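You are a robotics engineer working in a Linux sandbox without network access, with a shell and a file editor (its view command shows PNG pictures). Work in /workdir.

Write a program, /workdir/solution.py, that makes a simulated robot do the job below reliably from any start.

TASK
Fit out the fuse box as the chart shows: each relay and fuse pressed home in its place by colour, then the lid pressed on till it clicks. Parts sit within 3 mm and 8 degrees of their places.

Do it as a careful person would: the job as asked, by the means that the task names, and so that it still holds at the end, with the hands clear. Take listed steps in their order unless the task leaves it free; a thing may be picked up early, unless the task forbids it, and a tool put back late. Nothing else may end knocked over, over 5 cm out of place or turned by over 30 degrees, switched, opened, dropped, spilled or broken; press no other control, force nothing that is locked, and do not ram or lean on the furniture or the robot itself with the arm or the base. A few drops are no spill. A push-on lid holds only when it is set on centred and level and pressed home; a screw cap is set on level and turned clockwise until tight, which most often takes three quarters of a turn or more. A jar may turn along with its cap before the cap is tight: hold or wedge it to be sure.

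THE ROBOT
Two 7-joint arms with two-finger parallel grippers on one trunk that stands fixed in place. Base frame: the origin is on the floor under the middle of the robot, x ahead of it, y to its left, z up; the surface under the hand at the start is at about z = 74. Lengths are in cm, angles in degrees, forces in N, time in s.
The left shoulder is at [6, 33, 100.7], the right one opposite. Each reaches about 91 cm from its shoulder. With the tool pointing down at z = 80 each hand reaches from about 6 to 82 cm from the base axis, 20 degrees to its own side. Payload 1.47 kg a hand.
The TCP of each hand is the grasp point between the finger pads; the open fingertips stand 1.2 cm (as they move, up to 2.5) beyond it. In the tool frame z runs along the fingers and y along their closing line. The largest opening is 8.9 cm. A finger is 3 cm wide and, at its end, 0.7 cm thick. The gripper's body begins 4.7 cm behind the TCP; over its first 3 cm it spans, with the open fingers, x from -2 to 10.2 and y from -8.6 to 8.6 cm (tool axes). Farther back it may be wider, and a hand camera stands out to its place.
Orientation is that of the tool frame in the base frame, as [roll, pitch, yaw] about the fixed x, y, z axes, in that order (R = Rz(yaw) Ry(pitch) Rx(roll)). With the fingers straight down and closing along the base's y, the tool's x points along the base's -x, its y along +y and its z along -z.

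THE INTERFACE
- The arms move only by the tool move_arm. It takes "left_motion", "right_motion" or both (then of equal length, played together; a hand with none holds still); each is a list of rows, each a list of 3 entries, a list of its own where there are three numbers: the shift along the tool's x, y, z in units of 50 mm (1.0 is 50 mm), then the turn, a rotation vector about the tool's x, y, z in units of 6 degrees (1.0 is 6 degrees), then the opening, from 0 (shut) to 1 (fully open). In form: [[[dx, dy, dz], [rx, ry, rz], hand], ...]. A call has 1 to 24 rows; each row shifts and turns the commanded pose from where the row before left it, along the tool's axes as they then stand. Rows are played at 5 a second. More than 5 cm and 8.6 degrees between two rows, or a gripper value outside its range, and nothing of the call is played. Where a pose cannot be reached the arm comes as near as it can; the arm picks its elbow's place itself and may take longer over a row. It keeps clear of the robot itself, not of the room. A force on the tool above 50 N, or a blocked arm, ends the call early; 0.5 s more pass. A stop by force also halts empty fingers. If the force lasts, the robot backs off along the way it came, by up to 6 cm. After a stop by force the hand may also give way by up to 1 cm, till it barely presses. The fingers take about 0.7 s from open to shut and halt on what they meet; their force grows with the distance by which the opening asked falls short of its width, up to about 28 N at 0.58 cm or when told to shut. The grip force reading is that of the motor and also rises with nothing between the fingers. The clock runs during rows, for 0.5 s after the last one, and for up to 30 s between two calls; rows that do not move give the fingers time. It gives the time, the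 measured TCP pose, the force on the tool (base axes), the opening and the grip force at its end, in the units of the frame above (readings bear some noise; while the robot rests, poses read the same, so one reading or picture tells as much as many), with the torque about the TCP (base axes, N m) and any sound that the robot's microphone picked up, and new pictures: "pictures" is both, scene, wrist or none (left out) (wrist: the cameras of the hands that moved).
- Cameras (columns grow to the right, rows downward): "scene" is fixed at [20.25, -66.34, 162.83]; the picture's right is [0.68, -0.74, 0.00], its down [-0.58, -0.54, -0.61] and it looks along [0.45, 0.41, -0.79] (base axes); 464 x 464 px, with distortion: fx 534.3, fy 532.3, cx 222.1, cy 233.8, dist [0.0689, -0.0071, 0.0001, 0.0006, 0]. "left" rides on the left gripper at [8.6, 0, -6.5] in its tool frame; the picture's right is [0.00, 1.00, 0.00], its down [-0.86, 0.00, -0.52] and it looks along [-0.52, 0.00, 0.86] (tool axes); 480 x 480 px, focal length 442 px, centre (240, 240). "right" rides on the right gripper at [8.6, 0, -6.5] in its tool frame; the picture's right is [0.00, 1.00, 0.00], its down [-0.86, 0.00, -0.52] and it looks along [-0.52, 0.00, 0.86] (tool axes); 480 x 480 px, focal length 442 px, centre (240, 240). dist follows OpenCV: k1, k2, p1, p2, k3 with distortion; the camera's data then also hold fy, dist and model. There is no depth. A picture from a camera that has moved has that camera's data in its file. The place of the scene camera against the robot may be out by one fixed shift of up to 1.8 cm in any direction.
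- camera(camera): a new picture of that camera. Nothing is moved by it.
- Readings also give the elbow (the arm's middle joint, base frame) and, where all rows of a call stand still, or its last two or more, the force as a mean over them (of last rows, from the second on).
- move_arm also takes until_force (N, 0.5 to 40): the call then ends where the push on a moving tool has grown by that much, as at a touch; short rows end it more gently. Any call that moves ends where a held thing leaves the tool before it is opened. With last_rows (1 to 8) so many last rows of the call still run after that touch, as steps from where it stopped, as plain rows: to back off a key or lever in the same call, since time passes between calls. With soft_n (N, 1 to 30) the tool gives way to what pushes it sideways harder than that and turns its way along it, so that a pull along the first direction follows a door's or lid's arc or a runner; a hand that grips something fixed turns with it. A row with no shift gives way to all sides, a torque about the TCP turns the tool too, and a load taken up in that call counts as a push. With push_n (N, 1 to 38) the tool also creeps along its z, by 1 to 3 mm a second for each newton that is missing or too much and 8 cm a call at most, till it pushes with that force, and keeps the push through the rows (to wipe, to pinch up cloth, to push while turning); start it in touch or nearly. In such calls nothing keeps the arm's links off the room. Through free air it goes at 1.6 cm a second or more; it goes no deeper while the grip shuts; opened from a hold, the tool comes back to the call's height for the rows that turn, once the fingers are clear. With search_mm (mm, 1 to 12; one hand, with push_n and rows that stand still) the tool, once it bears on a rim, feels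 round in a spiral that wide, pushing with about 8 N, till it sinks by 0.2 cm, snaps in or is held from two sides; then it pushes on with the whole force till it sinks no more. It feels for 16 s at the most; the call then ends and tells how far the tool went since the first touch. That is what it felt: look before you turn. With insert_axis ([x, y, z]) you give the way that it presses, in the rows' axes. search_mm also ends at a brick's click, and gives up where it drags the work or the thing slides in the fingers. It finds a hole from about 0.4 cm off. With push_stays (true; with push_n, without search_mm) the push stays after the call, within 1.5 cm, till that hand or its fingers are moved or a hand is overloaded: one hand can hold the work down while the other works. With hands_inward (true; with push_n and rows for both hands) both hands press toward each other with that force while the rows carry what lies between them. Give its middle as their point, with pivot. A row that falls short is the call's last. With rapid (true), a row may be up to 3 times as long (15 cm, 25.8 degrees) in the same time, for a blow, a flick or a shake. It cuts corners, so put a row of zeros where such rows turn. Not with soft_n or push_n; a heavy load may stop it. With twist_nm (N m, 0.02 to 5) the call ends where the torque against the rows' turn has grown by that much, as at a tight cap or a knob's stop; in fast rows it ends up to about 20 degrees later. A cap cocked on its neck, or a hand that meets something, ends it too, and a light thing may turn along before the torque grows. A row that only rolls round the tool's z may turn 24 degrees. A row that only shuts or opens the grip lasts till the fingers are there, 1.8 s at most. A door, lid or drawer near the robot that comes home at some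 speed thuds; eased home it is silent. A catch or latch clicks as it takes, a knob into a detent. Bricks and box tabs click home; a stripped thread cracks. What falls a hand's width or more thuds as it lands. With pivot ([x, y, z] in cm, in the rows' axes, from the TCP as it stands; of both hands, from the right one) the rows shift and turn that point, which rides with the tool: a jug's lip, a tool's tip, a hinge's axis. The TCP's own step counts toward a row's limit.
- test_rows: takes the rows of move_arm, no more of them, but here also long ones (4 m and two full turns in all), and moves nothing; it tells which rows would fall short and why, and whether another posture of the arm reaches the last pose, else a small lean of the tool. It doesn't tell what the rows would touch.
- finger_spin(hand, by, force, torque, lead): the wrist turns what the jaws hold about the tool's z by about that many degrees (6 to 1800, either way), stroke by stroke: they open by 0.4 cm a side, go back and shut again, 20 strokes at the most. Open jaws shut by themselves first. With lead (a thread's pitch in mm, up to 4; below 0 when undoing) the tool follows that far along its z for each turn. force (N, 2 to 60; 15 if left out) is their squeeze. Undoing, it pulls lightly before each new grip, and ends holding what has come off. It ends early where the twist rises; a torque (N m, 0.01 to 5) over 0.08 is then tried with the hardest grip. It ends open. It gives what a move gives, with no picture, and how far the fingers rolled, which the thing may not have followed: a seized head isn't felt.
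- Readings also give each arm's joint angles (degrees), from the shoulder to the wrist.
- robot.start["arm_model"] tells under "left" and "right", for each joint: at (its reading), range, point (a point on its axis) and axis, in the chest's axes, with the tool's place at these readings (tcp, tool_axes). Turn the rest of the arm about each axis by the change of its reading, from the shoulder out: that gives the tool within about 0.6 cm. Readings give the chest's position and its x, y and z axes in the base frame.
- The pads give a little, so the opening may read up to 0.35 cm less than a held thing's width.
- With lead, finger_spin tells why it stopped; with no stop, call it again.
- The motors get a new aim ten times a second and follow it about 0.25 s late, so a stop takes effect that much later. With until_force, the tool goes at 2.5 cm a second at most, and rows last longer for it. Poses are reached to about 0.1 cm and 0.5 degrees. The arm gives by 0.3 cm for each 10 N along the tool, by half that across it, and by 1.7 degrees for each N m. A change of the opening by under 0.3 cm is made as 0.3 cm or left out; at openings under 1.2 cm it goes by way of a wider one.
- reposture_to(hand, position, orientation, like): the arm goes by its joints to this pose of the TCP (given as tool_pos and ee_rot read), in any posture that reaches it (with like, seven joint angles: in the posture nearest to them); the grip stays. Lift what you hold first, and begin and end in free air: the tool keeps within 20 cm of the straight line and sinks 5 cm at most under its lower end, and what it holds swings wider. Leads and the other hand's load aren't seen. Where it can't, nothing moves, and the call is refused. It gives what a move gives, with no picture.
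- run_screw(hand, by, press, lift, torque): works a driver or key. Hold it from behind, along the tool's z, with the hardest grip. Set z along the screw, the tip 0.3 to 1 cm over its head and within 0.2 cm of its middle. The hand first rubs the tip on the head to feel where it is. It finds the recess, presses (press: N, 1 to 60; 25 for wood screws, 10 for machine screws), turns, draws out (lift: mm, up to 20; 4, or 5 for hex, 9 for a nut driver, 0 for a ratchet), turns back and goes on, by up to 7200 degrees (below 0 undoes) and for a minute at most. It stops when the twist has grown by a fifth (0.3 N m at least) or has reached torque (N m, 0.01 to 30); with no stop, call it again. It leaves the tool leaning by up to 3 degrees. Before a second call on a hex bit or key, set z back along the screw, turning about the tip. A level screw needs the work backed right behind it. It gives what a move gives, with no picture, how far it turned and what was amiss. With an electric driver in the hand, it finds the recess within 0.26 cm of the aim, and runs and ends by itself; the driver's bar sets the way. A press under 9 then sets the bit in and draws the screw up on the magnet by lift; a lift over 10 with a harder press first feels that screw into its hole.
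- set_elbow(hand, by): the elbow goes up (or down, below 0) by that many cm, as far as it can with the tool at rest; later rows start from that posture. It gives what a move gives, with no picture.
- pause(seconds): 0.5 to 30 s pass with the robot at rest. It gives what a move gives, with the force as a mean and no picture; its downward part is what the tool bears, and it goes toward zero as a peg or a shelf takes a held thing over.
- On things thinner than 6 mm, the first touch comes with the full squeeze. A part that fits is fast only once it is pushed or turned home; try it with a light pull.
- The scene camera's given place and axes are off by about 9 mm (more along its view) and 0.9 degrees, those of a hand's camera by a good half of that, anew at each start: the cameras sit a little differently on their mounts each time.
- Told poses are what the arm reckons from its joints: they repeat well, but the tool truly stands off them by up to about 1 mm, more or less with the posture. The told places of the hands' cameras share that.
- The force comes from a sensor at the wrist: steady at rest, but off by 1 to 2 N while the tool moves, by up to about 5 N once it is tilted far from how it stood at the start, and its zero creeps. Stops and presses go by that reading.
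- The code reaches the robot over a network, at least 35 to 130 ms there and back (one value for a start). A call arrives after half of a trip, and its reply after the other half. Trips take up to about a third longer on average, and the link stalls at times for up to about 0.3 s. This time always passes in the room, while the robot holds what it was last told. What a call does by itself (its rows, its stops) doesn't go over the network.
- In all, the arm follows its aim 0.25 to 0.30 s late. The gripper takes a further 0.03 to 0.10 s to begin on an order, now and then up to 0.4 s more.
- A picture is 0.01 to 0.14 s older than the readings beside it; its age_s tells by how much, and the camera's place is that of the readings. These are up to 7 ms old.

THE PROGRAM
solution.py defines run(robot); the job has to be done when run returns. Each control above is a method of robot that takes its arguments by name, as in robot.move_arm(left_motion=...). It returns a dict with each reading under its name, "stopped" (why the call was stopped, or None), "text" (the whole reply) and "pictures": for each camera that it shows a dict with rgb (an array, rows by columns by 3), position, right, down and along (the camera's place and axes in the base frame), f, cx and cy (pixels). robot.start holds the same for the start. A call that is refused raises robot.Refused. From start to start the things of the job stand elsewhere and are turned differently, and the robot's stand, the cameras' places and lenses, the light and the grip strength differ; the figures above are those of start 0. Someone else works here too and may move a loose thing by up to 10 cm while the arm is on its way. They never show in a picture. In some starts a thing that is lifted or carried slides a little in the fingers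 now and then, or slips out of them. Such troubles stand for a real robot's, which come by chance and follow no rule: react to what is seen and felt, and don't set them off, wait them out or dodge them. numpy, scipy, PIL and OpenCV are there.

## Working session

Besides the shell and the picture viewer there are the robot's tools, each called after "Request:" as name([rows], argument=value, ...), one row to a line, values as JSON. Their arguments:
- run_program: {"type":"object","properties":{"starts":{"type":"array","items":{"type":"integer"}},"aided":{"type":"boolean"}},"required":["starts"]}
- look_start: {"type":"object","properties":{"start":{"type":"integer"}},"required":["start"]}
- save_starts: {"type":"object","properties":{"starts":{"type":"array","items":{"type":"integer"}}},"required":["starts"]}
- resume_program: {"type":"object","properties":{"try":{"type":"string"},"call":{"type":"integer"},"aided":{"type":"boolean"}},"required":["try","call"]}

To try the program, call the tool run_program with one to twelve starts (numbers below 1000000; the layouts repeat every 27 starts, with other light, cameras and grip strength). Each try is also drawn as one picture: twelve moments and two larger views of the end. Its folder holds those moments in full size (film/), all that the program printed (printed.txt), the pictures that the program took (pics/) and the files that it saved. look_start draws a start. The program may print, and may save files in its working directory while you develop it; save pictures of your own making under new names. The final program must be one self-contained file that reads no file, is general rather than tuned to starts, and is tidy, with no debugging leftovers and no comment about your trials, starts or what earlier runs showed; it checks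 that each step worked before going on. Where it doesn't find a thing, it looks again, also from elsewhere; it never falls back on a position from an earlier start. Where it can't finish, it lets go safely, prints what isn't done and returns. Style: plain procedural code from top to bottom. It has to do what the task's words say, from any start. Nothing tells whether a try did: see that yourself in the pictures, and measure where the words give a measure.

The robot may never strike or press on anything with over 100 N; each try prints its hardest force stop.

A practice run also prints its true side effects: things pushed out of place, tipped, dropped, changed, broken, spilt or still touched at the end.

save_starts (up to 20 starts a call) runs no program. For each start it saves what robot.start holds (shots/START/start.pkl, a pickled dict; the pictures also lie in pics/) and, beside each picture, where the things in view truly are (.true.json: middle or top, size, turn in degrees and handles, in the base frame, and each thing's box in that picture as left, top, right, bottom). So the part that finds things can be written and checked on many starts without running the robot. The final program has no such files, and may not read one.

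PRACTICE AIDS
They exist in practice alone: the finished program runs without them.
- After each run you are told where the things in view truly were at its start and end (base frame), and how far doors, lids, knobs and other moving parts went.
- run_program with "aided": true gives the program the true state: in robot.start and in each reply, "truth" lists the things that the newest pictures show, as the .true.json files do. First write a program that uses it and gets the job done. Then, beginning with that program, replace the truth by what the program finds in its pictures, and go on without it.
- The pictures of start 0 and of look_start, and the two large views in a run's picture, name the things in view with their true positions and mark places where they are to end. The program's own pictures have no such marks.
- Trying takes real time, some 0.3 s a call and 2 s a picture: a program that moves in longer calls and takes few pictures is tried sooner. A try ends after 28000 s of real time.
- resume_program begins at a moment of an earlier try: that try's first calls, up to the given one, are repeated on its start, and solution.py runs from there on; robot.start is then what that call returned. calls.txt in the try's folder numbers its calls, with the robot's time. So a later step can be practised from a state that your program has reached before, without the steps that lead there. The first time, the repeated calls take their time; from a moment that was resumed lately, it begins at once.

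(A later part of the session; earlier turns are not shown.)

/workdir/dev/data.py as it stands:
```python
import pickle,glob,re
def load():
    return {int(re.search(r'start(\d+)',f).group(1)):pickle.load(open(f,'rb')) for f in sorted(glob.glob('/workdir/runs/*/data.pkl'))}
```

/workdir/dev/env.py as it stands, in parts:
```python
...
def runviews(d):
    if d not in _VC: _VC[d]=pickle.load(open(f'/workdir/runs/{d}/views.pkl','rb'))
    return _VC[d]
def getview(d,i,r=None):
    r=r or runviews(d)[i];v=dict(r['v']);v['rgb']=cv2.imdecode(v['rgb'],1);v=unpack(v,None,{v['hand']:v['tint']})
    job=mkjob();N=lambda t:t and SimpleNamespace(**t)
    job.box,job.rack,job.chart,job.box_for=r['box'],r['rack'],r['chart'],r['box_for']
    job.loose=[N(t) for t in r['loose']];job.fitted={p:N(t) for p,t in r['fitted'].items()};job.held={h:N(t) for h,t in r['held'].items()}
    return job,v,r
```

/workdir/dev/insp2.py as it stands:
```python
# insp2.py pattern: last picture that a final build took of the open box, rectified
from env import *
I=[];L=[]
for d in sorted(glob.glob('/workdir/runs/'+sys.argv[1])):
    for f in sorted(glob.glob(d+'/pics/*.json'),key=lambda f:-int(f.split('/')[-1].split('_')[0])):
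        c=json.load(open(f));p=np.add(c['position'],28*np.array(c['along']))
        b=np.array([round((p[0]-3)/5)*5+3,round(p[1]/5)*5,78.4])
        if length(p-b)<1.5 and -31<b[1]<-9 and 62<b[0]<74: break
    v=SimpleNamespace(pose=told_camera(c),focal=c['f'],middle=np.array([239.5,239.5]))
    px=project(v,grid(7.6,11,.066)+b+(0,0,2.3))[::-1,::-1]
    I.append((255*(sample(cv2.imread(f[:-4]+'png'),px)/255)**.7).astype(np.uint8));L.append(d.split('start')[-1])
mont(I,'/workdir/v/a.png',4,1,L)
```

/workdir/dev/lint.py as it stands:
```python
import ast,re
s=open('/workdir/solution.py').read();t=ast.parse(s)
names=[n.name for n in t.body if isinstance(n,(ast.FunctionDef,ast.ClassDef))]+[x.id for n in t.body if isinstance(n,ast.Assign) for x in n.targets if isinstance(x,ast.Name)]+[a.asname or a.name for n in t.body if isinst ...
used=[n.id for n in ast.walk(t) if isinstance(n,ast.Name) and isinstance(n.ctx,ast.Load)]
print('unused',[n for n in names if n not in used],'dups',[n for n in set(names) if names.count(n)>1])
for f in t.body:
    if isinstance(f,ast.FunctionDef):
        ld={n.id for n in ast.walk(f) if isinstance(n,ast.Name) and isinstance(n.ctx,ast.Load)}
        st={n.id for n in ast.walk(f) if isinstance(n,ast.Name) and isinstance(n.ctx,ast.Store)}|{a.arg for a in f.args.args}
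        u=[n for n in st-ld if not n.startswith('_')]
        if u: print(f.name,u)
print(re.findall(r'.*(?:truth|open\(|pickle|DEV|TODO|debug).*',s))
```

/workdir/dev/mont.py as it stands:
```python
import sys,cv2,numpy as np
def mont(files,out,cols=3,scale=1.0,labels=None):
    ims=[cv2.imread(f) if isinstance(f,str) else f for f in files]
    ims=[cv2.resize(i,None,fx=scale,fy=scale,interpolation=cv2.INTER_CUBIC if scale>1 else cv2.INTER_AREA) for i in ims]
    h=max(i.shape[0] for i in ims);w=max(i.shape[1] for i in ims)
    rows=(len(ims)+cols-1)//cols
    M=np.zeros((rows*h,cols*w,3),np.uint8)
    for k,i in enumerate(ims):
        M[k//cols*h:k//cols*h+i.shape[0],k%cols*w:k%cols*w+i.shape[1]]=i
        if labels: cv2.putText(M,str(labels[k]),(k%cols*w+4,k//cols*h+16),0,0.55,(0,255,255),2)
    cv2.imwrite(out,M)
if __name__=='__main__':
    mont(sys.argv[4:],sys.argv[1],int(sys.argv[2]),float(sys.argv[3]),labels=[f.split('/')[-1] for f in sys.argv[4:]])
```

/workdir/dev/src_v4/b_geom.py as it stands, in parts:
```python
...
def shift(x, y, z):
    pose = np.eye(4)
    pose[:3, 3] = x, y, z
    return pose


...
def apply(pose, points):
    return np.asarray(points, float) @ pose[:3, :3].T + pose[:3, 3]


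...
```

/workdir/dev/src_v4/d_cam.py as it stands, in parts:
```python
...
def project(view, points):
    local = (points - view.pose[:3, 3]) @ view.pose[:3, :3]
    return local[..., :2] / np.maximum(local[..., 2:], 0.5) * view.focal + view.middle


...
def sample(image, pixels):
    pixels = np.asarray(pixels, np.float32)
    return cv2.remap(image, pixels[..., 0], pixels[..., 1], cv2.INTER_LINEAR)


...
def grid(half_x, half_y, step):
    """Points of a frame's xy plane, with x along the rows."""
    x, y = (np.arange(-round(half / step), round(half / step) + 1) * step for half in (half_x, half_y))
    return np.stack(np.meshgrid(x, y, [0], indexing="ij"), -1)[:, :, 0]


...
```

View /workdir/v/a.png

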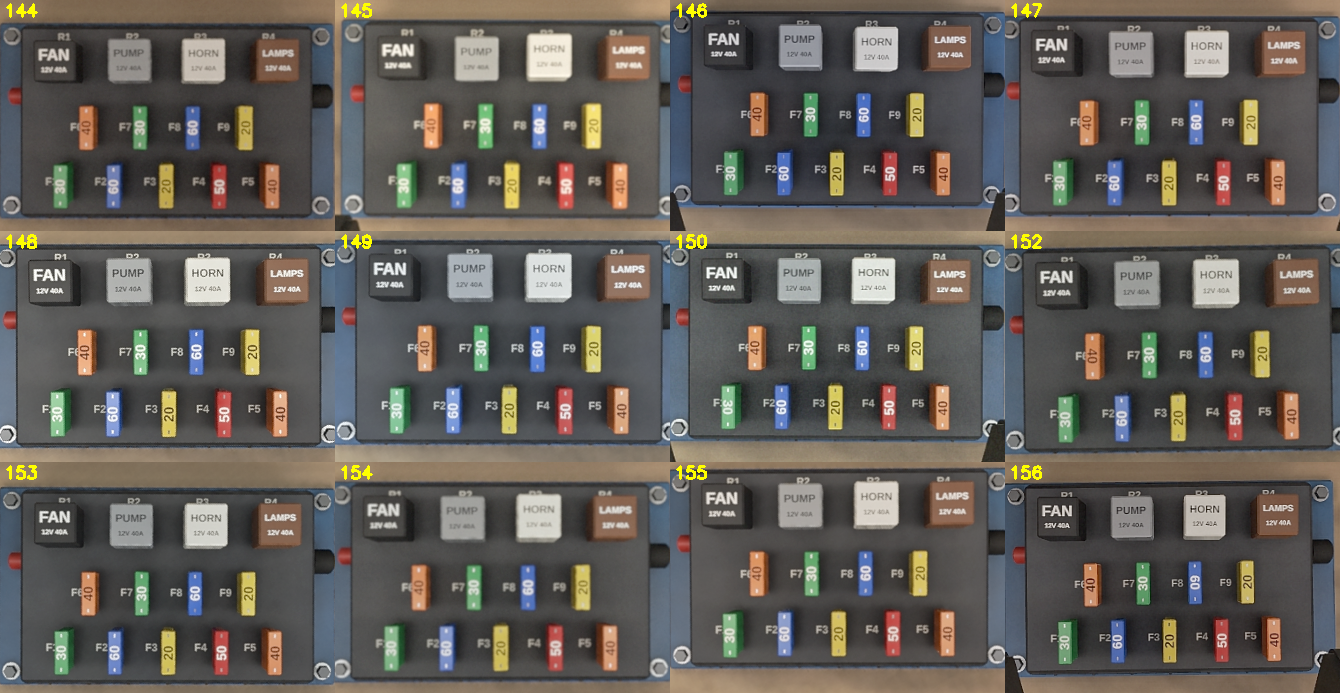

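View /workdir/runs/030_start155/film.png

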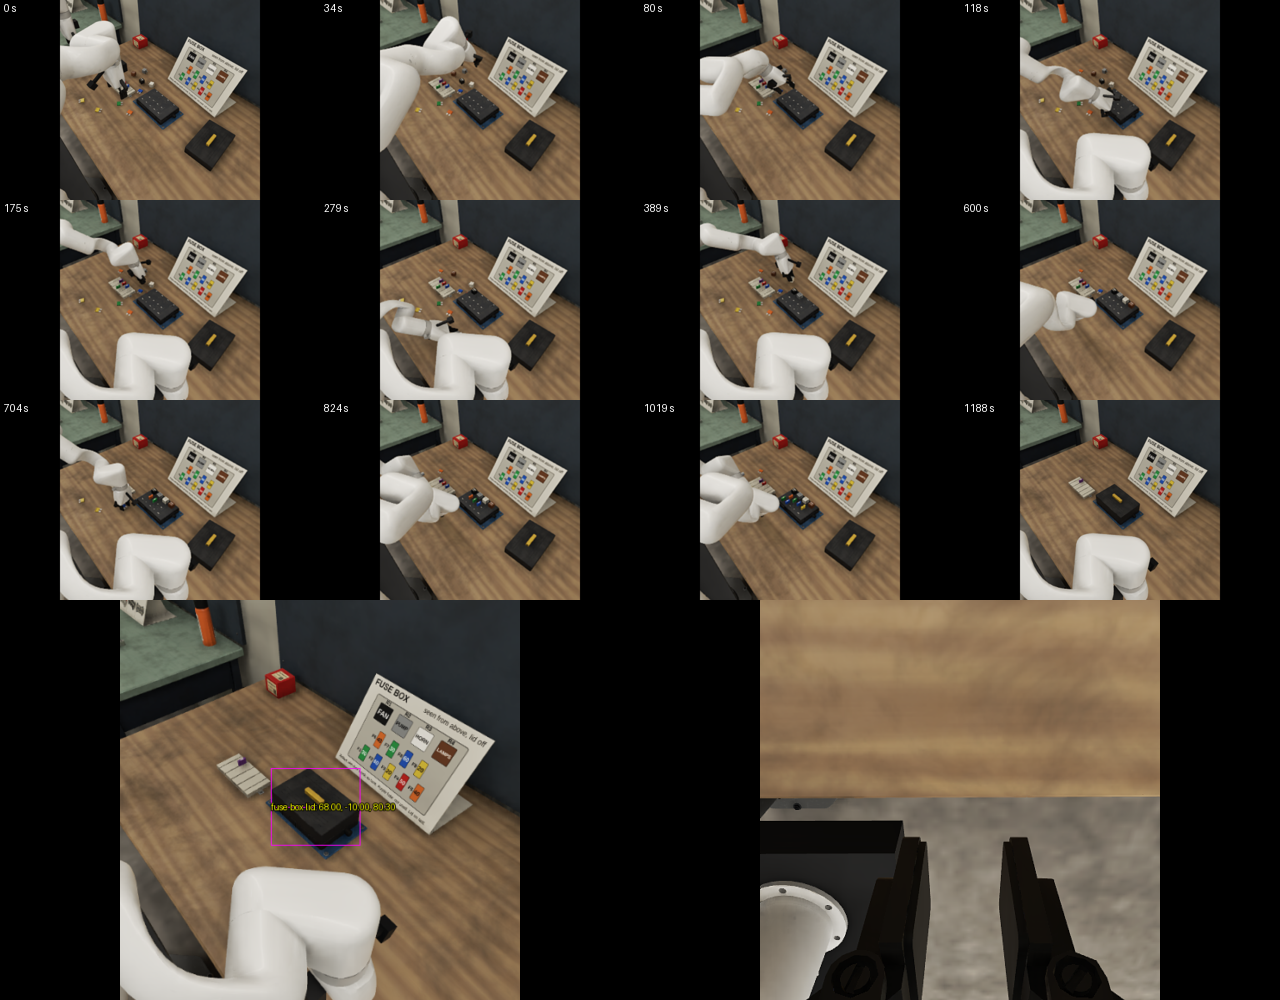

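Request:
run_program(starts=[157,158,159,160,161,162,163,164,165,166,167,168])

```text
start 157: the program ran to its end; ended at 1007 s after 609 calls; force stops 0; side effects: none; picture: runs/031_start157/film.png
truly, at the start (base frame, cm): green fuse middle [54.2, 8.5, 76.1], turned 90.0 degrees; blue fuse middle [58.8, 4.9, 76.1], turned 90.0 degrees; yellow fuse middle [46.5, 13.2, 74.4], turned -29.0 degrees; red fuse middle [58.8, 8.5, 76.1], turned 90.0 degrees; orange fuse middle [42.0, 3.6, 74.4], turned 142.0 degrees; orange fuse middle [48.4, 20.3, 74.4], turned -45.0 degrees; green fuse middle [54.2, 4.9, 76.1], turned 90.0 degrees; blue fuse middle [58.8, 1.3, 76.1], turned 90.0 degrees; yellow fuse middle [54.2, 12.1, 76.1], turned 90.0 degrees; black relay middle [84.0, 3.6, 75.4], turned 15.0 degrees; grey relay middle [66.7, 17.0, 75.4], turned -146.0 degrees; white relay middle [70.8, 0.7, 75.4], turned -150.0 degrees; brown relay middle [73.1, 10.4, 75.4], turned 14.0 degrees; fuse box lid middle [68.6, -48.1, 77.1], turned 172.0 degrees; purple fuse middle [58.8, 12.1, 76.1], turned 90.0 degrees
truly, at the end (base frame, cm): orange fuse middle [58.6, -27.2, 78.9], turned 90.0 degrees; fuse box lid middle [63.0, -20.0, 80.3], turned -90.0 degrees
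The fuse box is fitted out and its lid is on.

start 158: the program ran to its end; ended at 1062 s after 653 calls; force stops 0; side effects: none; picture: runs/031_start158/film.png
truly, at the start (base frame, cm): green fuse middle [54.2, 13.5, 76.1], turned 90.0 degrees; blue fuse middle [58.8, 9.9, 76.1], turned 90.0 degrees; yellow fuse middle [46.5, 15.0, 74.4], turned 58.0 degrees; red fuse middle [58.8, 13.5, 76.1], turned 90.0 degrees; orange fuse middle [54.2, 6.3, 76.1], turned 90.0 degrees; orange fuse middle [60.2, 31.9, 74.4], turned -157.0 degrees; green fuse middle [54.2, 9.9, 76.1], turned 90.0 degrees; blue fuse middle [58.8, 6.3, 76.1], turned 90.0 degrees; yellow fuse middle [50.3, 18.9, 74.4], turned 180.0 degrees; black relay middle [67.0, 12.2, 75.4], turned 52.0 degrees; grey relay middle [76.5, 24.5, 75.4], turned -135.0 degrees; white relay middle [76.1, -1.5, 75.9], turned 78.0 degrees; brown relay middle [68.0, 4.1, 75.4], turned -53.0 degrees; fuse box lid middle [68.7, -41.7, 77.1], turned 165.0 degrees; purple fuse middle [58.8, 17.1, 76.1], turned 90.0 degrees
truly, at the end (base frame, cm): orange fuse middle [58.6, -22.2, 78.9], turned 90.0 degrees; fuse box lid middle [63.0, -15.0, 80.3], turned -90.0 degrees
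R2: the left hand has no proper grip on the grey relay
F8: a thing slipped out of the fingers
F5: a thing slipped out of the fingers
The fuse box is fitted out and its lid is on.

start 159: the program ran to its end; ended at 1194 s after 702 calls; force stops 0; side effects: none; picture: runs/031_start159/film.png
truly, at the start (base frame, cm): green fuse middle [54.2, 8.5, 76.1], turned 90.0 degrees; blue fuse middle [58.8, 4.9, 76.1], turned 90.0 degrees; yellow fuse middle [48.4, 8.6, 74.4], turned 1.0 degrees; red fuse middle [58.8, 8.5, 76.1], turned 90.0 degrees; orange fuse middle [54.2, 1.3, 76.1], turned 90.0 degrees; orange fuse middle [65.8, 25.2, 74.4], turned 106.0 degrees; green fuse middle [54.2, 4.9, 76.1], turned 90.0 degrees; blue fuse middle [58.8, 1.3, 76.1], turned 90.0 degrees; yellow fuse middle [51.7, 20.9, 74.4], turned 78.0 degrees; black relay middle [76.0, 7.1, 75.4], turned -111.0 degrees; grey relay middle [79.8, 17.3, 75.4], turned -102.0 degrees; white relay middle [68.3, 4.5, 75.4], turned -132.0 degrees; brown relay middle [72.7, 19.7, 75.4], turned 65.0 degrees; fuse box lid middle [57.3, -49.7, 77.1], turned -44.0 degrees; purple fuse middle [58.8, 12.1, 76.1], turned 90.0 degrees
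truly, at the end (base frame, cm): orange fuse middle [58.6, -27.2, 78.9], turned 90.0 degrees; fuse box lid middle [63.0, -20.0, 80.3], turned 90.0 degrees
R2: the right hand has no proper grip on the grey relay
The fuse box is fitted out and its lid is on.

start 160: the program ran to its end; ended at 1391 s after 798 calls; force stops 0; side effects: none; picture: runs/031_start160/film.png
truly, at the start (base frame, cm): green fuse middle [64.2, 3.5, 76.1], turned 90.0 degrees; blue fuse middle [68.8, -0.1, 76.1], turned 90.0 degrees; yellow fuse middle [64.2, 10.7, 76.1], turned 90.0 degrees; red fuse middle [68.8, 3.5, 76.1], turned 90.0 degrees; orange fuse middle [57.5, -19.6, 74.4], turned -145.0 degrees; orange fuse middle [68.8, 10.7, 76.1], turned 90.0 degrees; green fuse middle [52.1, -9.9, 74.4], turned -101.0 degrees; blue fuse middle [68.8, -10.2, 74.8], turned 99.0 degrees; yellow fuse middle [62.3, -10.2, 74.4], turned 14.0 degrees; black relay middle [79.7, -1.7, 75.4], turned -132.0 degrees; grey relay middle [75.4, 15.6, 75.4], turned 128.0 degrees; white relay middle [85.8, -13.7, 75.4], turned -23.0 degrees; brown relay middle [86.1, 2.4, 75.4], turned 74.0 degrees; fuse box lid middle [75.7, -63.7, 77.1], turned -128.0 degrees; purple fuse middle [68.8, 7.1, 76.1], turned 90.0 degrees
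truly, at the end (base frame, cm): blue fuse middle [72.6, -26.8, 78.9], turned 90.0 degrees; red fuse middle [68.6, -28.6, 78.9], turned 90.0 degrees; fuse box lid middle [73.0, -25.0, 80.3], turned -90.0 degrees
F8: the right hand has no proper grip on the blue fuse
F8: a thing slipped out of the fingers
F8: the right hand has no proper grip on the blue fuse
F8: the right hand has no proper grip on the blue fuse
F8: the left hand has no proper grip on the blue fuse
The fuse box is fitted out and its lid is on.

start 161: the program ran to its end; ended at 1026 s after 573 calls; force stops 0; side effects: none; picture: runs/031_start161/film.png
truly, at the start (base frame, cm): green fuse middle [54.2, 13.5, 76.1], turned 90.0 degrees; blue fuse middle [58.8, 9.9, 76.1], turned 90.0 degrees; yellow fuse middle [48.1, 28.2, 74.4], turned 84.0 degrees; red fuse middle [58.8, 13.5, 76.1], turned 90.0 degrees; orange fuse middle [47.2, -1.7, 74.4], turned 19.0 degrees; orange fuse middle [65.4, 28.0, 74.4], turned 36.0 degrees; green fuse middle [49.2, 3.2, 74.4], turned -83.0 degrees; blue fuse middle [58.8, 6.3, 76.1], turned 90.0 degrees; yellow fuse middle [44.9, 10.9, 74.4], turned -118.0 degrees; black relay middle [67.7, 9.9, 75.9], turned 113.0 degrees; grey relay middle [80.5, 17.7, 75.4], turned -170.0 degrees; white relay middle [66.3, 3.1, 75.4], turned -23.0 degrees; brown relay middle [70.8, 17.7, 75.9], turned 69.0 degrees; fuse box lid middle [73.1, -48.6, 77.1], turned -138.0 degrees; purple fuse middle [58.8, 17.1, 76.1], turned 90.0 degrees
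truly, at the end (base frame, cm): orange fuse middle [58.6, -22.2, 78.9], turned 90.0 degrees; fuse box lid middle [63.0, -15.0, 80.3], turned -90.0 degrees
The fuse box is fitted out and its lid is on.

start 162: the program ran to its end; ended at 1220 s after 719 calls; force stops 0; side effects: none; picture: runs/031_start162/film.png
truly, at the start (base frame, cm): green fuse middle [54.2, 8.5, 76.1], turned 90.0 degrees; blue fuse middle [58.8, 4.9, 76.1], turned 90.0 degrees; yellow fuse middle [54.2, 15.7, 76.1], turned 90.0 degrees; red fuse middle [58.8, 8.5, 76.1], turned 90.0 degrees; orange fuse middle [49.1, -3.5, 74.4], turned 70.0 degrees; orange fuse middle [59.7, 15.7, 76.1], turned 90.0 degrees; green fuse middle [54.2, 4.9, 76.1], turned 90.0 degrees; blue fuse middle [58.8, 1.3, 76.1], turned 90.0 degrees; yellow fuse middle [54.2, 12.1, 76.1], turned 90.0 degrees; black relay middle [68.3, -2.4, 75.4], turned -80.0 degrees; grey relay middle [80.8, 17.8, 75.4], turned -15.0 degrees; white relay middle [75.3, -7.1, 75.4], turned -174.0 degrees; brown relay middle [75.6, 5.2, 75.4], turned 64.0 degrees; fuse box lid middle [59.7, -49.2, 77.1], turned 142.0 degrees; purple fuse middle [58.8, 12.1, 76.1], turned 90.0 degrees
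truly, at the end (base frame, cm): red fuse middle [58.6, -23.6, 78.9], turned 90.0 degrees; fuse box lid middle [63.0, -20.0, 80.3], turned -90.0 degrees
R2: the right hand has no proper grip on the grey relay
F9: a thing slipped out of the fingers
The fuse box is fitted out and its lid is on.

start 163: the program ran to its end; ended at 1132 s after 660 calls; force stops 0; side effects: none; picture: runs/031_start163/film.png
truly, at the start (base frame, cm): green fuse middle [54.2, 8.5, 76.1], turned 90.0 degrees; blue fuse middle [58.8, 4.9, 76.1], turned 90.0 degrees; yellow fuse middle [39.1, 6.8, 74.4], turned 97.0 degrees; red fuse middle [58.8, 8.5, 76.1], turned 90.0 degrees; orange fuse middle [44.2, -8.4, 74.4], turned 177.0 degrees; orange fuse middle [66.5, 21.9, 74.4], turned -112.0 degrees; green fuse middle [51.2, -2.4, 74.4], turned 89.0 degrees; blue fuse middle [58.8, 1.3, 76.1], turned 90.0 degrees; yellow fuse middle [44.2, 12.7, 74.4], turned -67.0 degrees; black relay middle [71.1, 2.7, 75.4], turned 101.0 degrees; grey relay middle [76.1, 18.1, 75.4], turned -135.0 degrees; white relay middle [64.9, 0.3, 75.4], turned -167.0 degrees; brown relay middle [69.4, 9.1, 75.4], turned -73.0 degrees; fuse box lid middle [52.9, -59.7, 77.1], turned 86.0 degrees; purple fuse middle [58.8, 12.1, 76.1], turned 90.0 degrees
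truly, at the end (base frame, cm): red fuse middle [58.6, -23.6, 78.9], turned 90.0 degrees; fuse box lid middle [63.0, -20.0, 80.3], turned -90.0 degrees
The fuse box is fitted out and its lid is on.

start 164: the program ran to its end; ended at 1233 s after 723 calls; force stops 0; side effects: none; picture: runs/031_start164/film.png
truly, at the start (base frame, cm): green fuse middle [54.2, 8.5, 76.1], turned 90.0 degrees; blue fuse middle [58.8, 4.9, 76.1], turned 90.0 degrees; yellow fuse middle [56.8, 20.8, 74.4], turned 93.0 degrees; red fuse middle [58.8, 8.5, 76.1], turned 90.0 degrees; orange fuse middle [43.3, -16.1, 74.4], turned -118.0 degrees; orange fuse middle [75.1, 8.5, 74.4], turned -126.0 degrees; green fuse middle [54.2, 4.9, 76.1], turned 90.0 degrees; blue fuse middle [57.6, -5.0, 74.6], turned 100.0 degrees; yellow fuse middle [54.2, 12.1, 76.1], turned 90.0 degrees; black relay middle [68.3, 4.5, 75.4], turned -45.0 degrees; grey relay middle [81.7, 19.8, 75.4], turned -78.0 degrees; white relay middle [72.5, -0.9, 75.4], turned -1.0 degrees; brown relay middle [72.8, 15.8, 75.4], turned 100.0 degrees; fuse box lid middle [68.5, -47.9, 77.1], turned 163.0 degrees; purple fuse middle [58.8, 12.1, 76.1], turned 90.0 degrees
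truly, at the end (base frame, cm): red fuse middle [58.6, -23.6, 78.9], turned 90.0 degrees; fuse box lid middle [63.0, -20.0, 80.3], turned -90.0 degrees
F7: a thing slipped out of the fingers
The fuse box is fitted out and its lid is on.

start 165: the program ran to its end; ended at 1492 s after 878 calls; force stops 0; side effects: none; picture: runs/031_start165/film.png
truly, at the start (base frame, cm): green fuse middle [59.2, 13.5, 76.1], turned 90.0 degrees; blue fuse middle [63.8, 9.9, 76.1], turned 90.0 degrees; yellow fuse middle [44.7, 19.0, 74.4], turned 36.0 degrees; red fuse middle [63.8, 13.5, 76.1], turned 90.0 degrees; orange fuse middle [45.8, -5.5, 74.4], turned 117.0 degrees; orange fuse middle [73.3, 22.2, 74.4], turned -78.0 degrees; green fuse middle [59.2, 9.9, 76.1], turned 90.0 degrees; blue fuse middle [63.0, 2.5, 74.4], turned 176.0 degrees; yellow fuse middle [59.2, 17.1, 76.1], turned 90.0 degrees; black relay middle [74.9, 10.2, 75.4], turned 167.0 degrees; grey relay middle [79.2, 20.2, 75.4], turned -11.0 degrees; white relay middle [81.3, -0.9, 75.4], turned -32.0 degrees; brown relay middle [71.3, 15.9, 75.9], turned 72.0 degrees; fuse box lid middle [59.2, -44.9, 77.1], turned -64.0 degrees; purple fuse middle [63.8, 17.1, 76.1], turned 90.0 degrees
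truly, at the end (base frame, cm): red fuse middle [63.6, -18.6, 78.9], turned -90.0 degrees; orange fuse middle [63.6, -22.2, 78.9], turned 90.0 degrees; fuse box lid middle [68.0, -15.0, 80.3], turned 90.0 degrees
R1: the left hand has no proper grip on the black relay
R1: a thing slipped out of the fingers
F2: the right hand has no proper grip on the blue fuse
F2: the left hand has no proper grip on the blue fuse
F4: a thing slipped out of the fingers
F4: a thing slipped out of the fingers
lid: a thing slipped out of the fingers
lid: a thing slipped out of the fingers
The fuse box is fitted out and its lid is on.

start 166: the program ran to its end; ended at 916 s after 557 calls; force stops 0; side effects: none; picture: runs/031_start166/film.png
truly, at the start (base frame, cm): green fuse middle [54.2, -1.5, 76.1], turned 90.0 degrees; blue fuse middle [58.8, -5.1, 76.1], turned 90.0 degrees; yellow fuse middle [55.1, 13.7, 74.4], turned 126.0 degrees; red fuse middle [58.8, -1.5, 76.1], turned 90.0 degrees; orange fuse middle [45.6, -10.4, 74.4], turned -55.0 degrees; orange fuse middle [58.8, 5.7, 76.1], turned 90.0 degrees; green fuse middle [54.2, -5.1, 76.1], turned 90.0 degrees; blue fuse middle [58.8, -8.7, 76.1], turned 90.0 degrees; yellow fuse middle [33.2, -4.7, 74.4], turned -57.0 degrees; black relay middle [79.8, -13.9, 75.4], turned -3.0 degrees; grey relay middle [61.5, 15.5, 75.4], turned -20.0 degrees; white relay middle [67.7, -7.5, 75.4], turned -49.0 degrees; brown relay middle [66.0, 2.7, 75.4], turned -93.0 degrees; fuse box lid middle [53.0, -64.7, 77.1], turned -117.0 degrees; purple fuse middle [58.8, 2.1, 76.1], turned 90.0 degrees
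truly, at the end (base frame, cm): yellow fuse middle [62.6, -35.4, 78.9], turned 90.0 degrees; fuse box lid middle [63.0, -30.0, 80.3], turned -90.0 degrees
The fuse box is fitted out and its lid is on.

start 167: the program ran to its end; ended at 1252 s after 739 calls; force stops 0; side effects: none; picture: runs/031_start167/film.png
truly, at the start (base frame, cm): green fuse middle [59.2, 3.5, 76.1], turned 90.0 degrees; blue fuse middle [63.8, -0.1, 76.1], turned 90.0 degrees; yellow fuse middle [59.2, 10.7, 76.1], turned 90.0 degrees; red fuse middle [69.6, 1.5, 74.4], turned -74.0 degrees; orange fuse middle [58.9, -12.5, 74.8], turned 170.0 degrees; orange fuse middle [63.8, 10.7, 76.1], turned 90.0 degrees; green fuse middle [50.4, -12.8, 74.4], turned -73.0 degrees; blue fuse middle [53.4, -20.3, 74.4], turned 130.0 degrees; yellow fuse middle [42.2, 4.1, 74.4], turned 166.0 degrees; black relay middle [76.5, -0.7, 75.4], turned -26.0 degrees; grey relay middle [70.8, 10.3, 75.4], turned 57.0 degrees; white relay middle [76.2, -7.2, 75.4], turned 119.0 degrees; brown relay middle [81.7, 9.0, 75.4], turned 51.0 degrees; fuse box lid middle [78.7, -54.0, 77.1], turned -114.0 degrees; purple fuse middle [63.8, 7.1, 76.1], turned 90.0 degrees
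truly, at the end (base frame, cm): red fuse middle [63.6, -28.6, 78.9], turned 90.0 degrees; fuse box lid middle [68.0, -25.0, 80.3], turned -90.0 degrees
R2: the right hand has no proper grip on the grey relay
F1: a thing slipped out of the fingers
The fuse box is fitted out and its lid is on.

start 168: the program ran to its end; ended at 955 s after 580 calls; force stops 0; side effects: none; picture: runs/031_start168/film.png
truly, at the start (base frame, cm): green fuse middle [42.3, 18.5, 74.4], turned -171.0 degrees; blue fuse middle [63.8, 14.9, 76.1], turned 90.0 degrees; yellow fuse middle [59.2, 25.7, 76.1], turned 90.0 degrees; red fuse middle [63.8, 18.5, 76.1], turned 90.0 degrees; orange fuse middle [53.1, 6.7, 74.4], turned 49.0 degrees; orange fuse middle [63.8, 25.7, 76.1], turned 90.0 degrees; green fuse middle [59.2, 14.9, 76.1], turned 90.0 degrees; blue fuse middle [63.8, 11.3, 76.1], turned 90.0 degrees; yellow fuse middle [52.2, 29.4, 74.4], turned 141.0 degrees; black relay middle [73.8, 15.1, 75.9], turned 52.0 degrees; grey relay middle [66.2, 33.4, 75.4], turned 63.0 degrees; white relay middle [76.0, 7.8, 75.4], turned 13.0 degrees; brown relay middle [81.2, 14.0, 75.4], turned -111.0 degrees; fuse box lid middle [66.3, -48.7, 77.1], turned -131.0 degrees; purple fuse middle [63.8, 22.1, 76.1], turned 90.0 degrees
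truly, at the end (base frame, cm): orange fuse middle [63.6, -17.2, 78.9], turned 90.0 degrees; fuse box lid middle [68.0, -10.0, 80.3], turned -90.0 degrees
R3: the left hand has no proper grip on the white relay
The fuse box is fitted out and its lid is on.
```

```bash
cd /workdir/dev && python insp2.py '031_*'; cd ..; cmp solution.py runs/031_start168/solution.py && cmp solution.py runs/030_start144/solution.py && echo same file; cat runs/03[01]_*/printed.txt | sed 's/^[A-Za-z0-9]*: //; s/the \(left\|right\) hand has no proper grip.*/no proper grip/' | sort | uniq -c; echo "tries with slips: $(grep -l slipped runs/03[01]_*/printed.txt | wc -l); with missed grips: $(grep -l 'proper grip' runs/03[01]_*/printed.txt | wc -l)"
```

```text
same file
     24 The fuse box is fitted out and its lid is on.
     16 a thing slipped out of the fingers
     19 no proper grip
tries with slips: 10; with missed grips: 13
```

View /workdir/v/a.png

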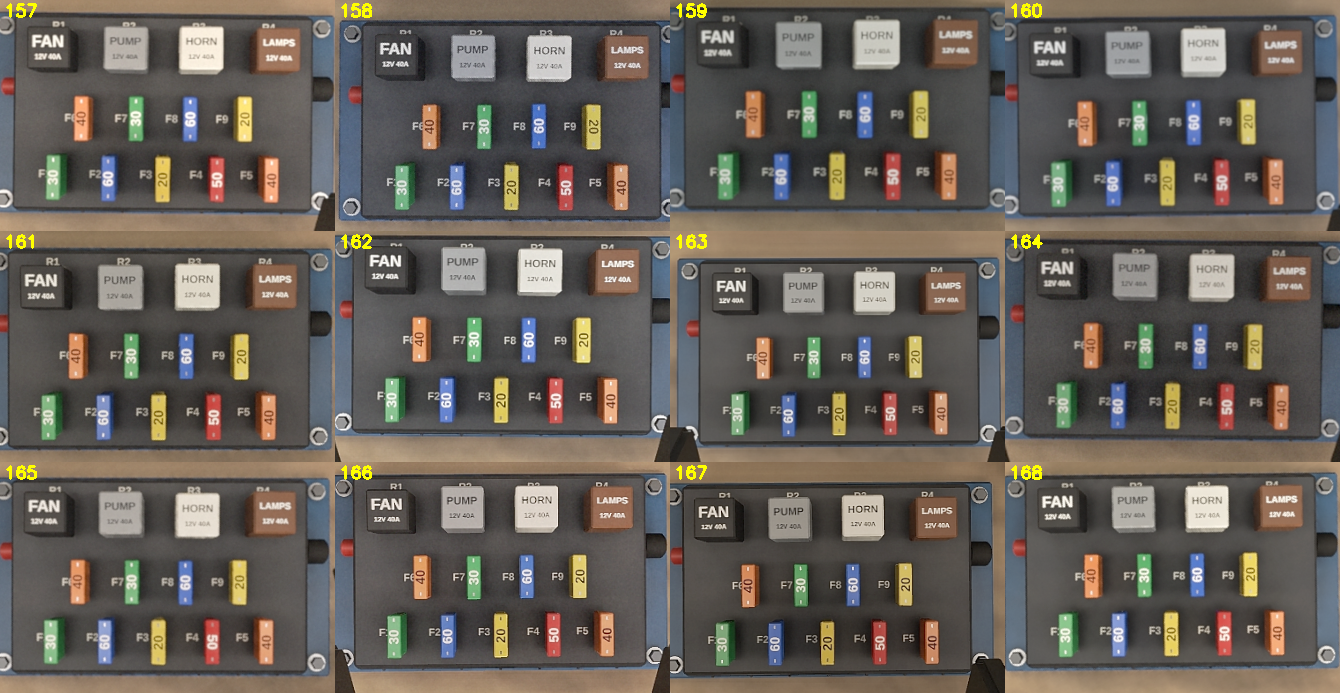

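View /workdir/runs/031_start165/film.png

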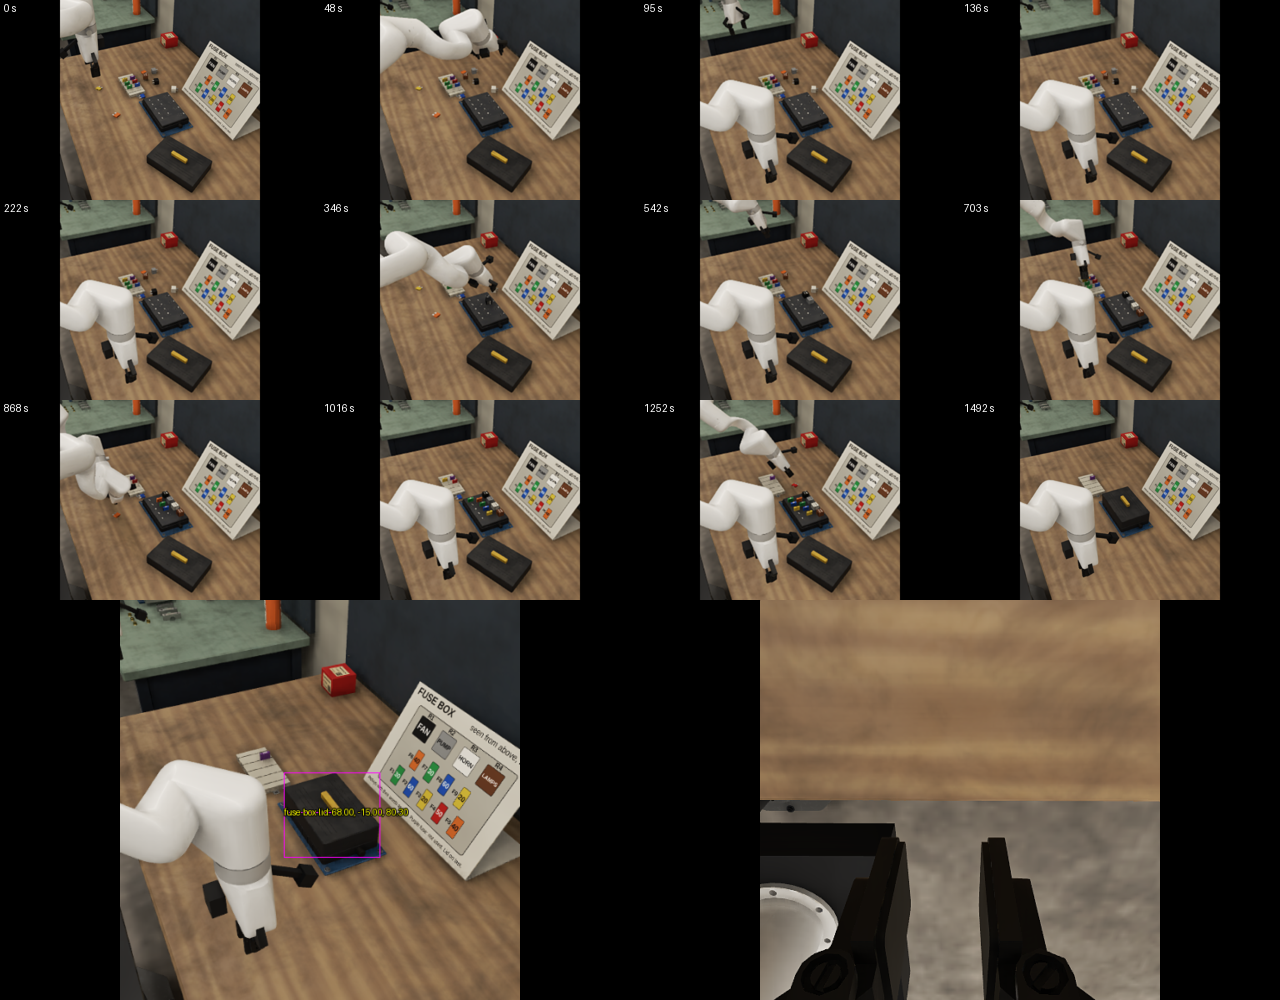

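```bash
cd /workdir/dev && cat > q16.py <<'EOF'
from env import *
d='029_start134';R=runviews(d);i=max(i for i,r in enumerate(R) if 'locate_chart' in r['where']);job,v,r=getview(d,i);ch=R[30]['chart']
out=[sample(v.rgb,project(v,apply(ch@shift(15.5,0,0),grid(15.5,21.5,.05))))[::-1,::-1]]
for i in (26,27,32):
    job,v,r=getview(d,i);out.append(sample(v.rgb,project(v,apply(ch@shift(2.2,0,0),grid(1.5,21.5,.05))))[::-1,::-1])
cv2.imwrite('/workdir/v/chart.png',np.vstack(out)[...,::-1].astype(np.uint8))
EOF
python q16.py
```

```text
(no output)
```

View /workdir/v/chart.png

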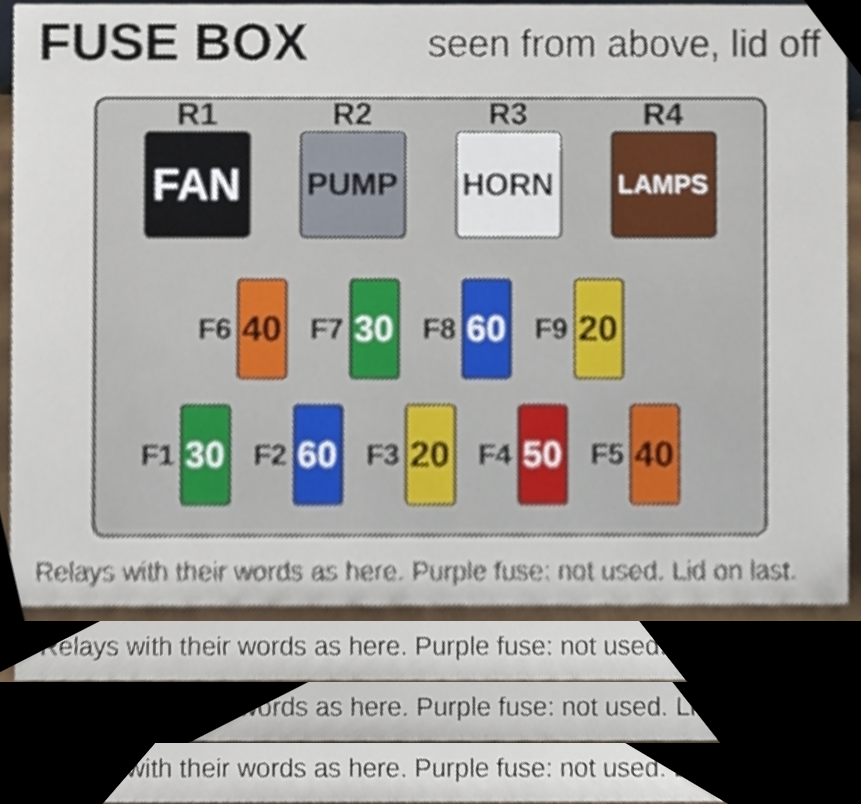

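Request:
run_program(starts=[169,170,178])

```text
start 169: the program ran to its end; ended at 1149 s after 656 calls; force stops 0; side effects: none; picture: runs/032_start169/film.png
truly, at the start (base frame, cm): green fuse middle [44.2, 3.2, 74.4], turned 117.0 degrees; blue fuse middle [58.8, 14.9, 76.1], turned 90.0 degrees; yellow fuse middle [54.2, 25.7, 76.1], turned 90.0 degrees; red fuse middle [68.5, 16.3, 74.4], turned 16.0 degrees; orange fuse middle [48.8, -6.3, 74.4], turned -176.0 degrees; orange fuse middle [66.7, 28.7, 74.4], turned 142.0 degrees; green fuse middle [50.9, 0.3, 74.4], turned -40.0 degrees; blue fuse middle [61.2, 4.1, 75.0], turned 28.0 degrees; yellow fuse middle [54.2, 22.1, 76.1], turned 90.0 degrees; black relay middle [80.0, 4.5, 75.4], turned 56.0 degrees; grey relay middle [68.3, 22.9, 75.9], turned 83.0 degrees; white relay middle [81.4, -3.0, 75.4], turned -5.0 degrees; brown relay middle [73.0, 9.7, 75.4], turned 158.0 degrees; fuse box lid middle [58.1, -41.6, 77.1], turned -166.0 degrees; purple fuse middle [58.8, 22.1, 76.1], turned 90.0 degrees
truly, at the end (base frame, cm): red fuse middle [58.6, -13.6, 78.9], turned 90.0 degrees; fuse box lid middle [63.0, -10.0, 80.3], turned -90.0 degrees
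F2: the right hand touched something on its way
F2: the right hand has no proper grip on the blue fuse
The fuse box is fitted out and its lid is on.

start 170: the program ran to its end; ended at 1137 s after 650 calls; force stops 0; side effects: none; picture: runs/032_start170/film.png
truly, at the start (base frame, cm): green fuse middle [54.2, 8.5, 76.1], turned 90.0 degrees; blue fuse middle [58.8, 4.9, 76.1], turned 90.0 degrees; yellow fuse middle [41.1, 14.3, 74.4], turned -120.0 degrees; red fuse middle [58.8, 8.5, 76.1], turned 90.0 degrees; orange fuse middle [48.4, -9.2, 74.4], turned 174.0 degrees; orange fuse middle [64.2, 21.5, 74.4], turned 30.0 degrees; green fuse middle [54.2, 4.9, 76.1], turned 90.0 degrees; blue fuse middle [58.8, 1.3, 76.1], turned 90.0 degrees; yellow fuse middle [52.9, 23.4, 74.4], turned 2.0 degrees; black relay middle [74.2, 7.5, 75.4], turned -74.0 degrees; grey relay middle [70.3, 15.7, 75.4], turned 105.0 degrees; white relay middle [78.3, -13.6, 75.4], turned 76.0 degrees; brown relay middle [80.0, 2.3, 75.4], turned 165.0 degrees; fuse box lid middle [62.0, -50.8, 77.1], turned -51.0 degrees; purple fuse middle [58.8, 12.1, 76.1], turned 90.0 degrees
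truly, at the end (base frame, cm): red fuse middle [58.6, -23.6, 78.9], turned 90.0 degrees; fuse box lid middle [63.0, -20.0, 80.3], turned 90.0 degrees
R1: the left hand has no proper grip on the black relay
The fuse box is fitted out and its lid is on.

start 178: the program ran to its end; ended at 945 s after 557 calls; force stops 0; side effects: none; picture: runs/032_start178/film.png
truly, at the start (base frame, cm): green fuse middle [43.9, 0.5, 74.4], turned -103.0 degrees; blue fuse middle [58.8, -0.1, 76.1], turned 90.0 degrees; yellow fuse middle [50.6, 16.3, 74.4], turned 7.0 degrees; red fuse middle [58.8, 3.5, 76.1], turned 90.0 degrees; orange fuse middle [39.3, -10.6, 74.4], turned 94.0 degrees; orange fuse middle [58.8, 10.7, 76.1], turned 90.0 degrees; green fuse middle [54.2, -0.1, 76.1], turned 90.0 degrees; blue fuse middle [60.2, -10.4, 74.9], turned 90.0 degrees; yellow fuse middle [35.0, -3.9, 74.4], turned 10.0 degrees; black relay middle [76.3, -3.6, 75.9], turned 116.0 degrees; grey relay middle [61.5, 17.9, 75.4], turned 6.0 degrees; white relay middle [67.9, -7.1, 75.9], turned 96.0 degrees; brown relay middle [65.2, 0.9, 75.9], turned 112.0 degrees; fuse box lid middle [60.3, -63.4, 77.1], turned -98.0 degrees; purple fuse middle [58.8, 7.1, 76.1], turned 90.0 degrees
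truly, at the end (base frame, cm): red fuse middle [58.6, -28.6, 78.9], turned 90.0 degrees; fuse box lid middle [63.0, -25.0, 80.3], turned 90.0 degrees
F2: the left hand has no proper grip on the blue fuse
The fuse box is fitted out and its lid is on.
```

```bash
cd /workdir/dev && python insp2.py '032_*'; cd ..; cmp solution.py runs/032_start178/solution.py && echo same file; cat runs/03[012]_*/printed.txt | sed 's/^[A-Za-z0-9]*: //; s/the \(left\|right\) hand has no proper grip.*/no proper grip/' | sort | uniq -c; echo "tries with slips: $(grep -l slipped runs/03[012]_*/printed.txt | wc -l); with missed grips: $(grep -l 'proper grip' runs/03[012]_*/printed.txt | wc -l)"; python dev/lint.py
```

```text
same file
     27 The fuse box is fitted out and its lid is on.
     16 a thing slipped out of the fingers
     22 no proper grip
      1 the right hand touched something on its way
tries with slips: 10; with missed grips: 16
unused ['run'] dups []
[]
```

View /workdir/v/a.png

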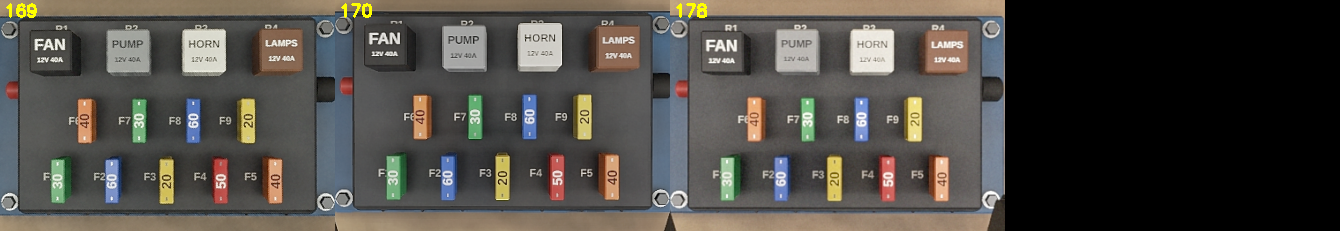

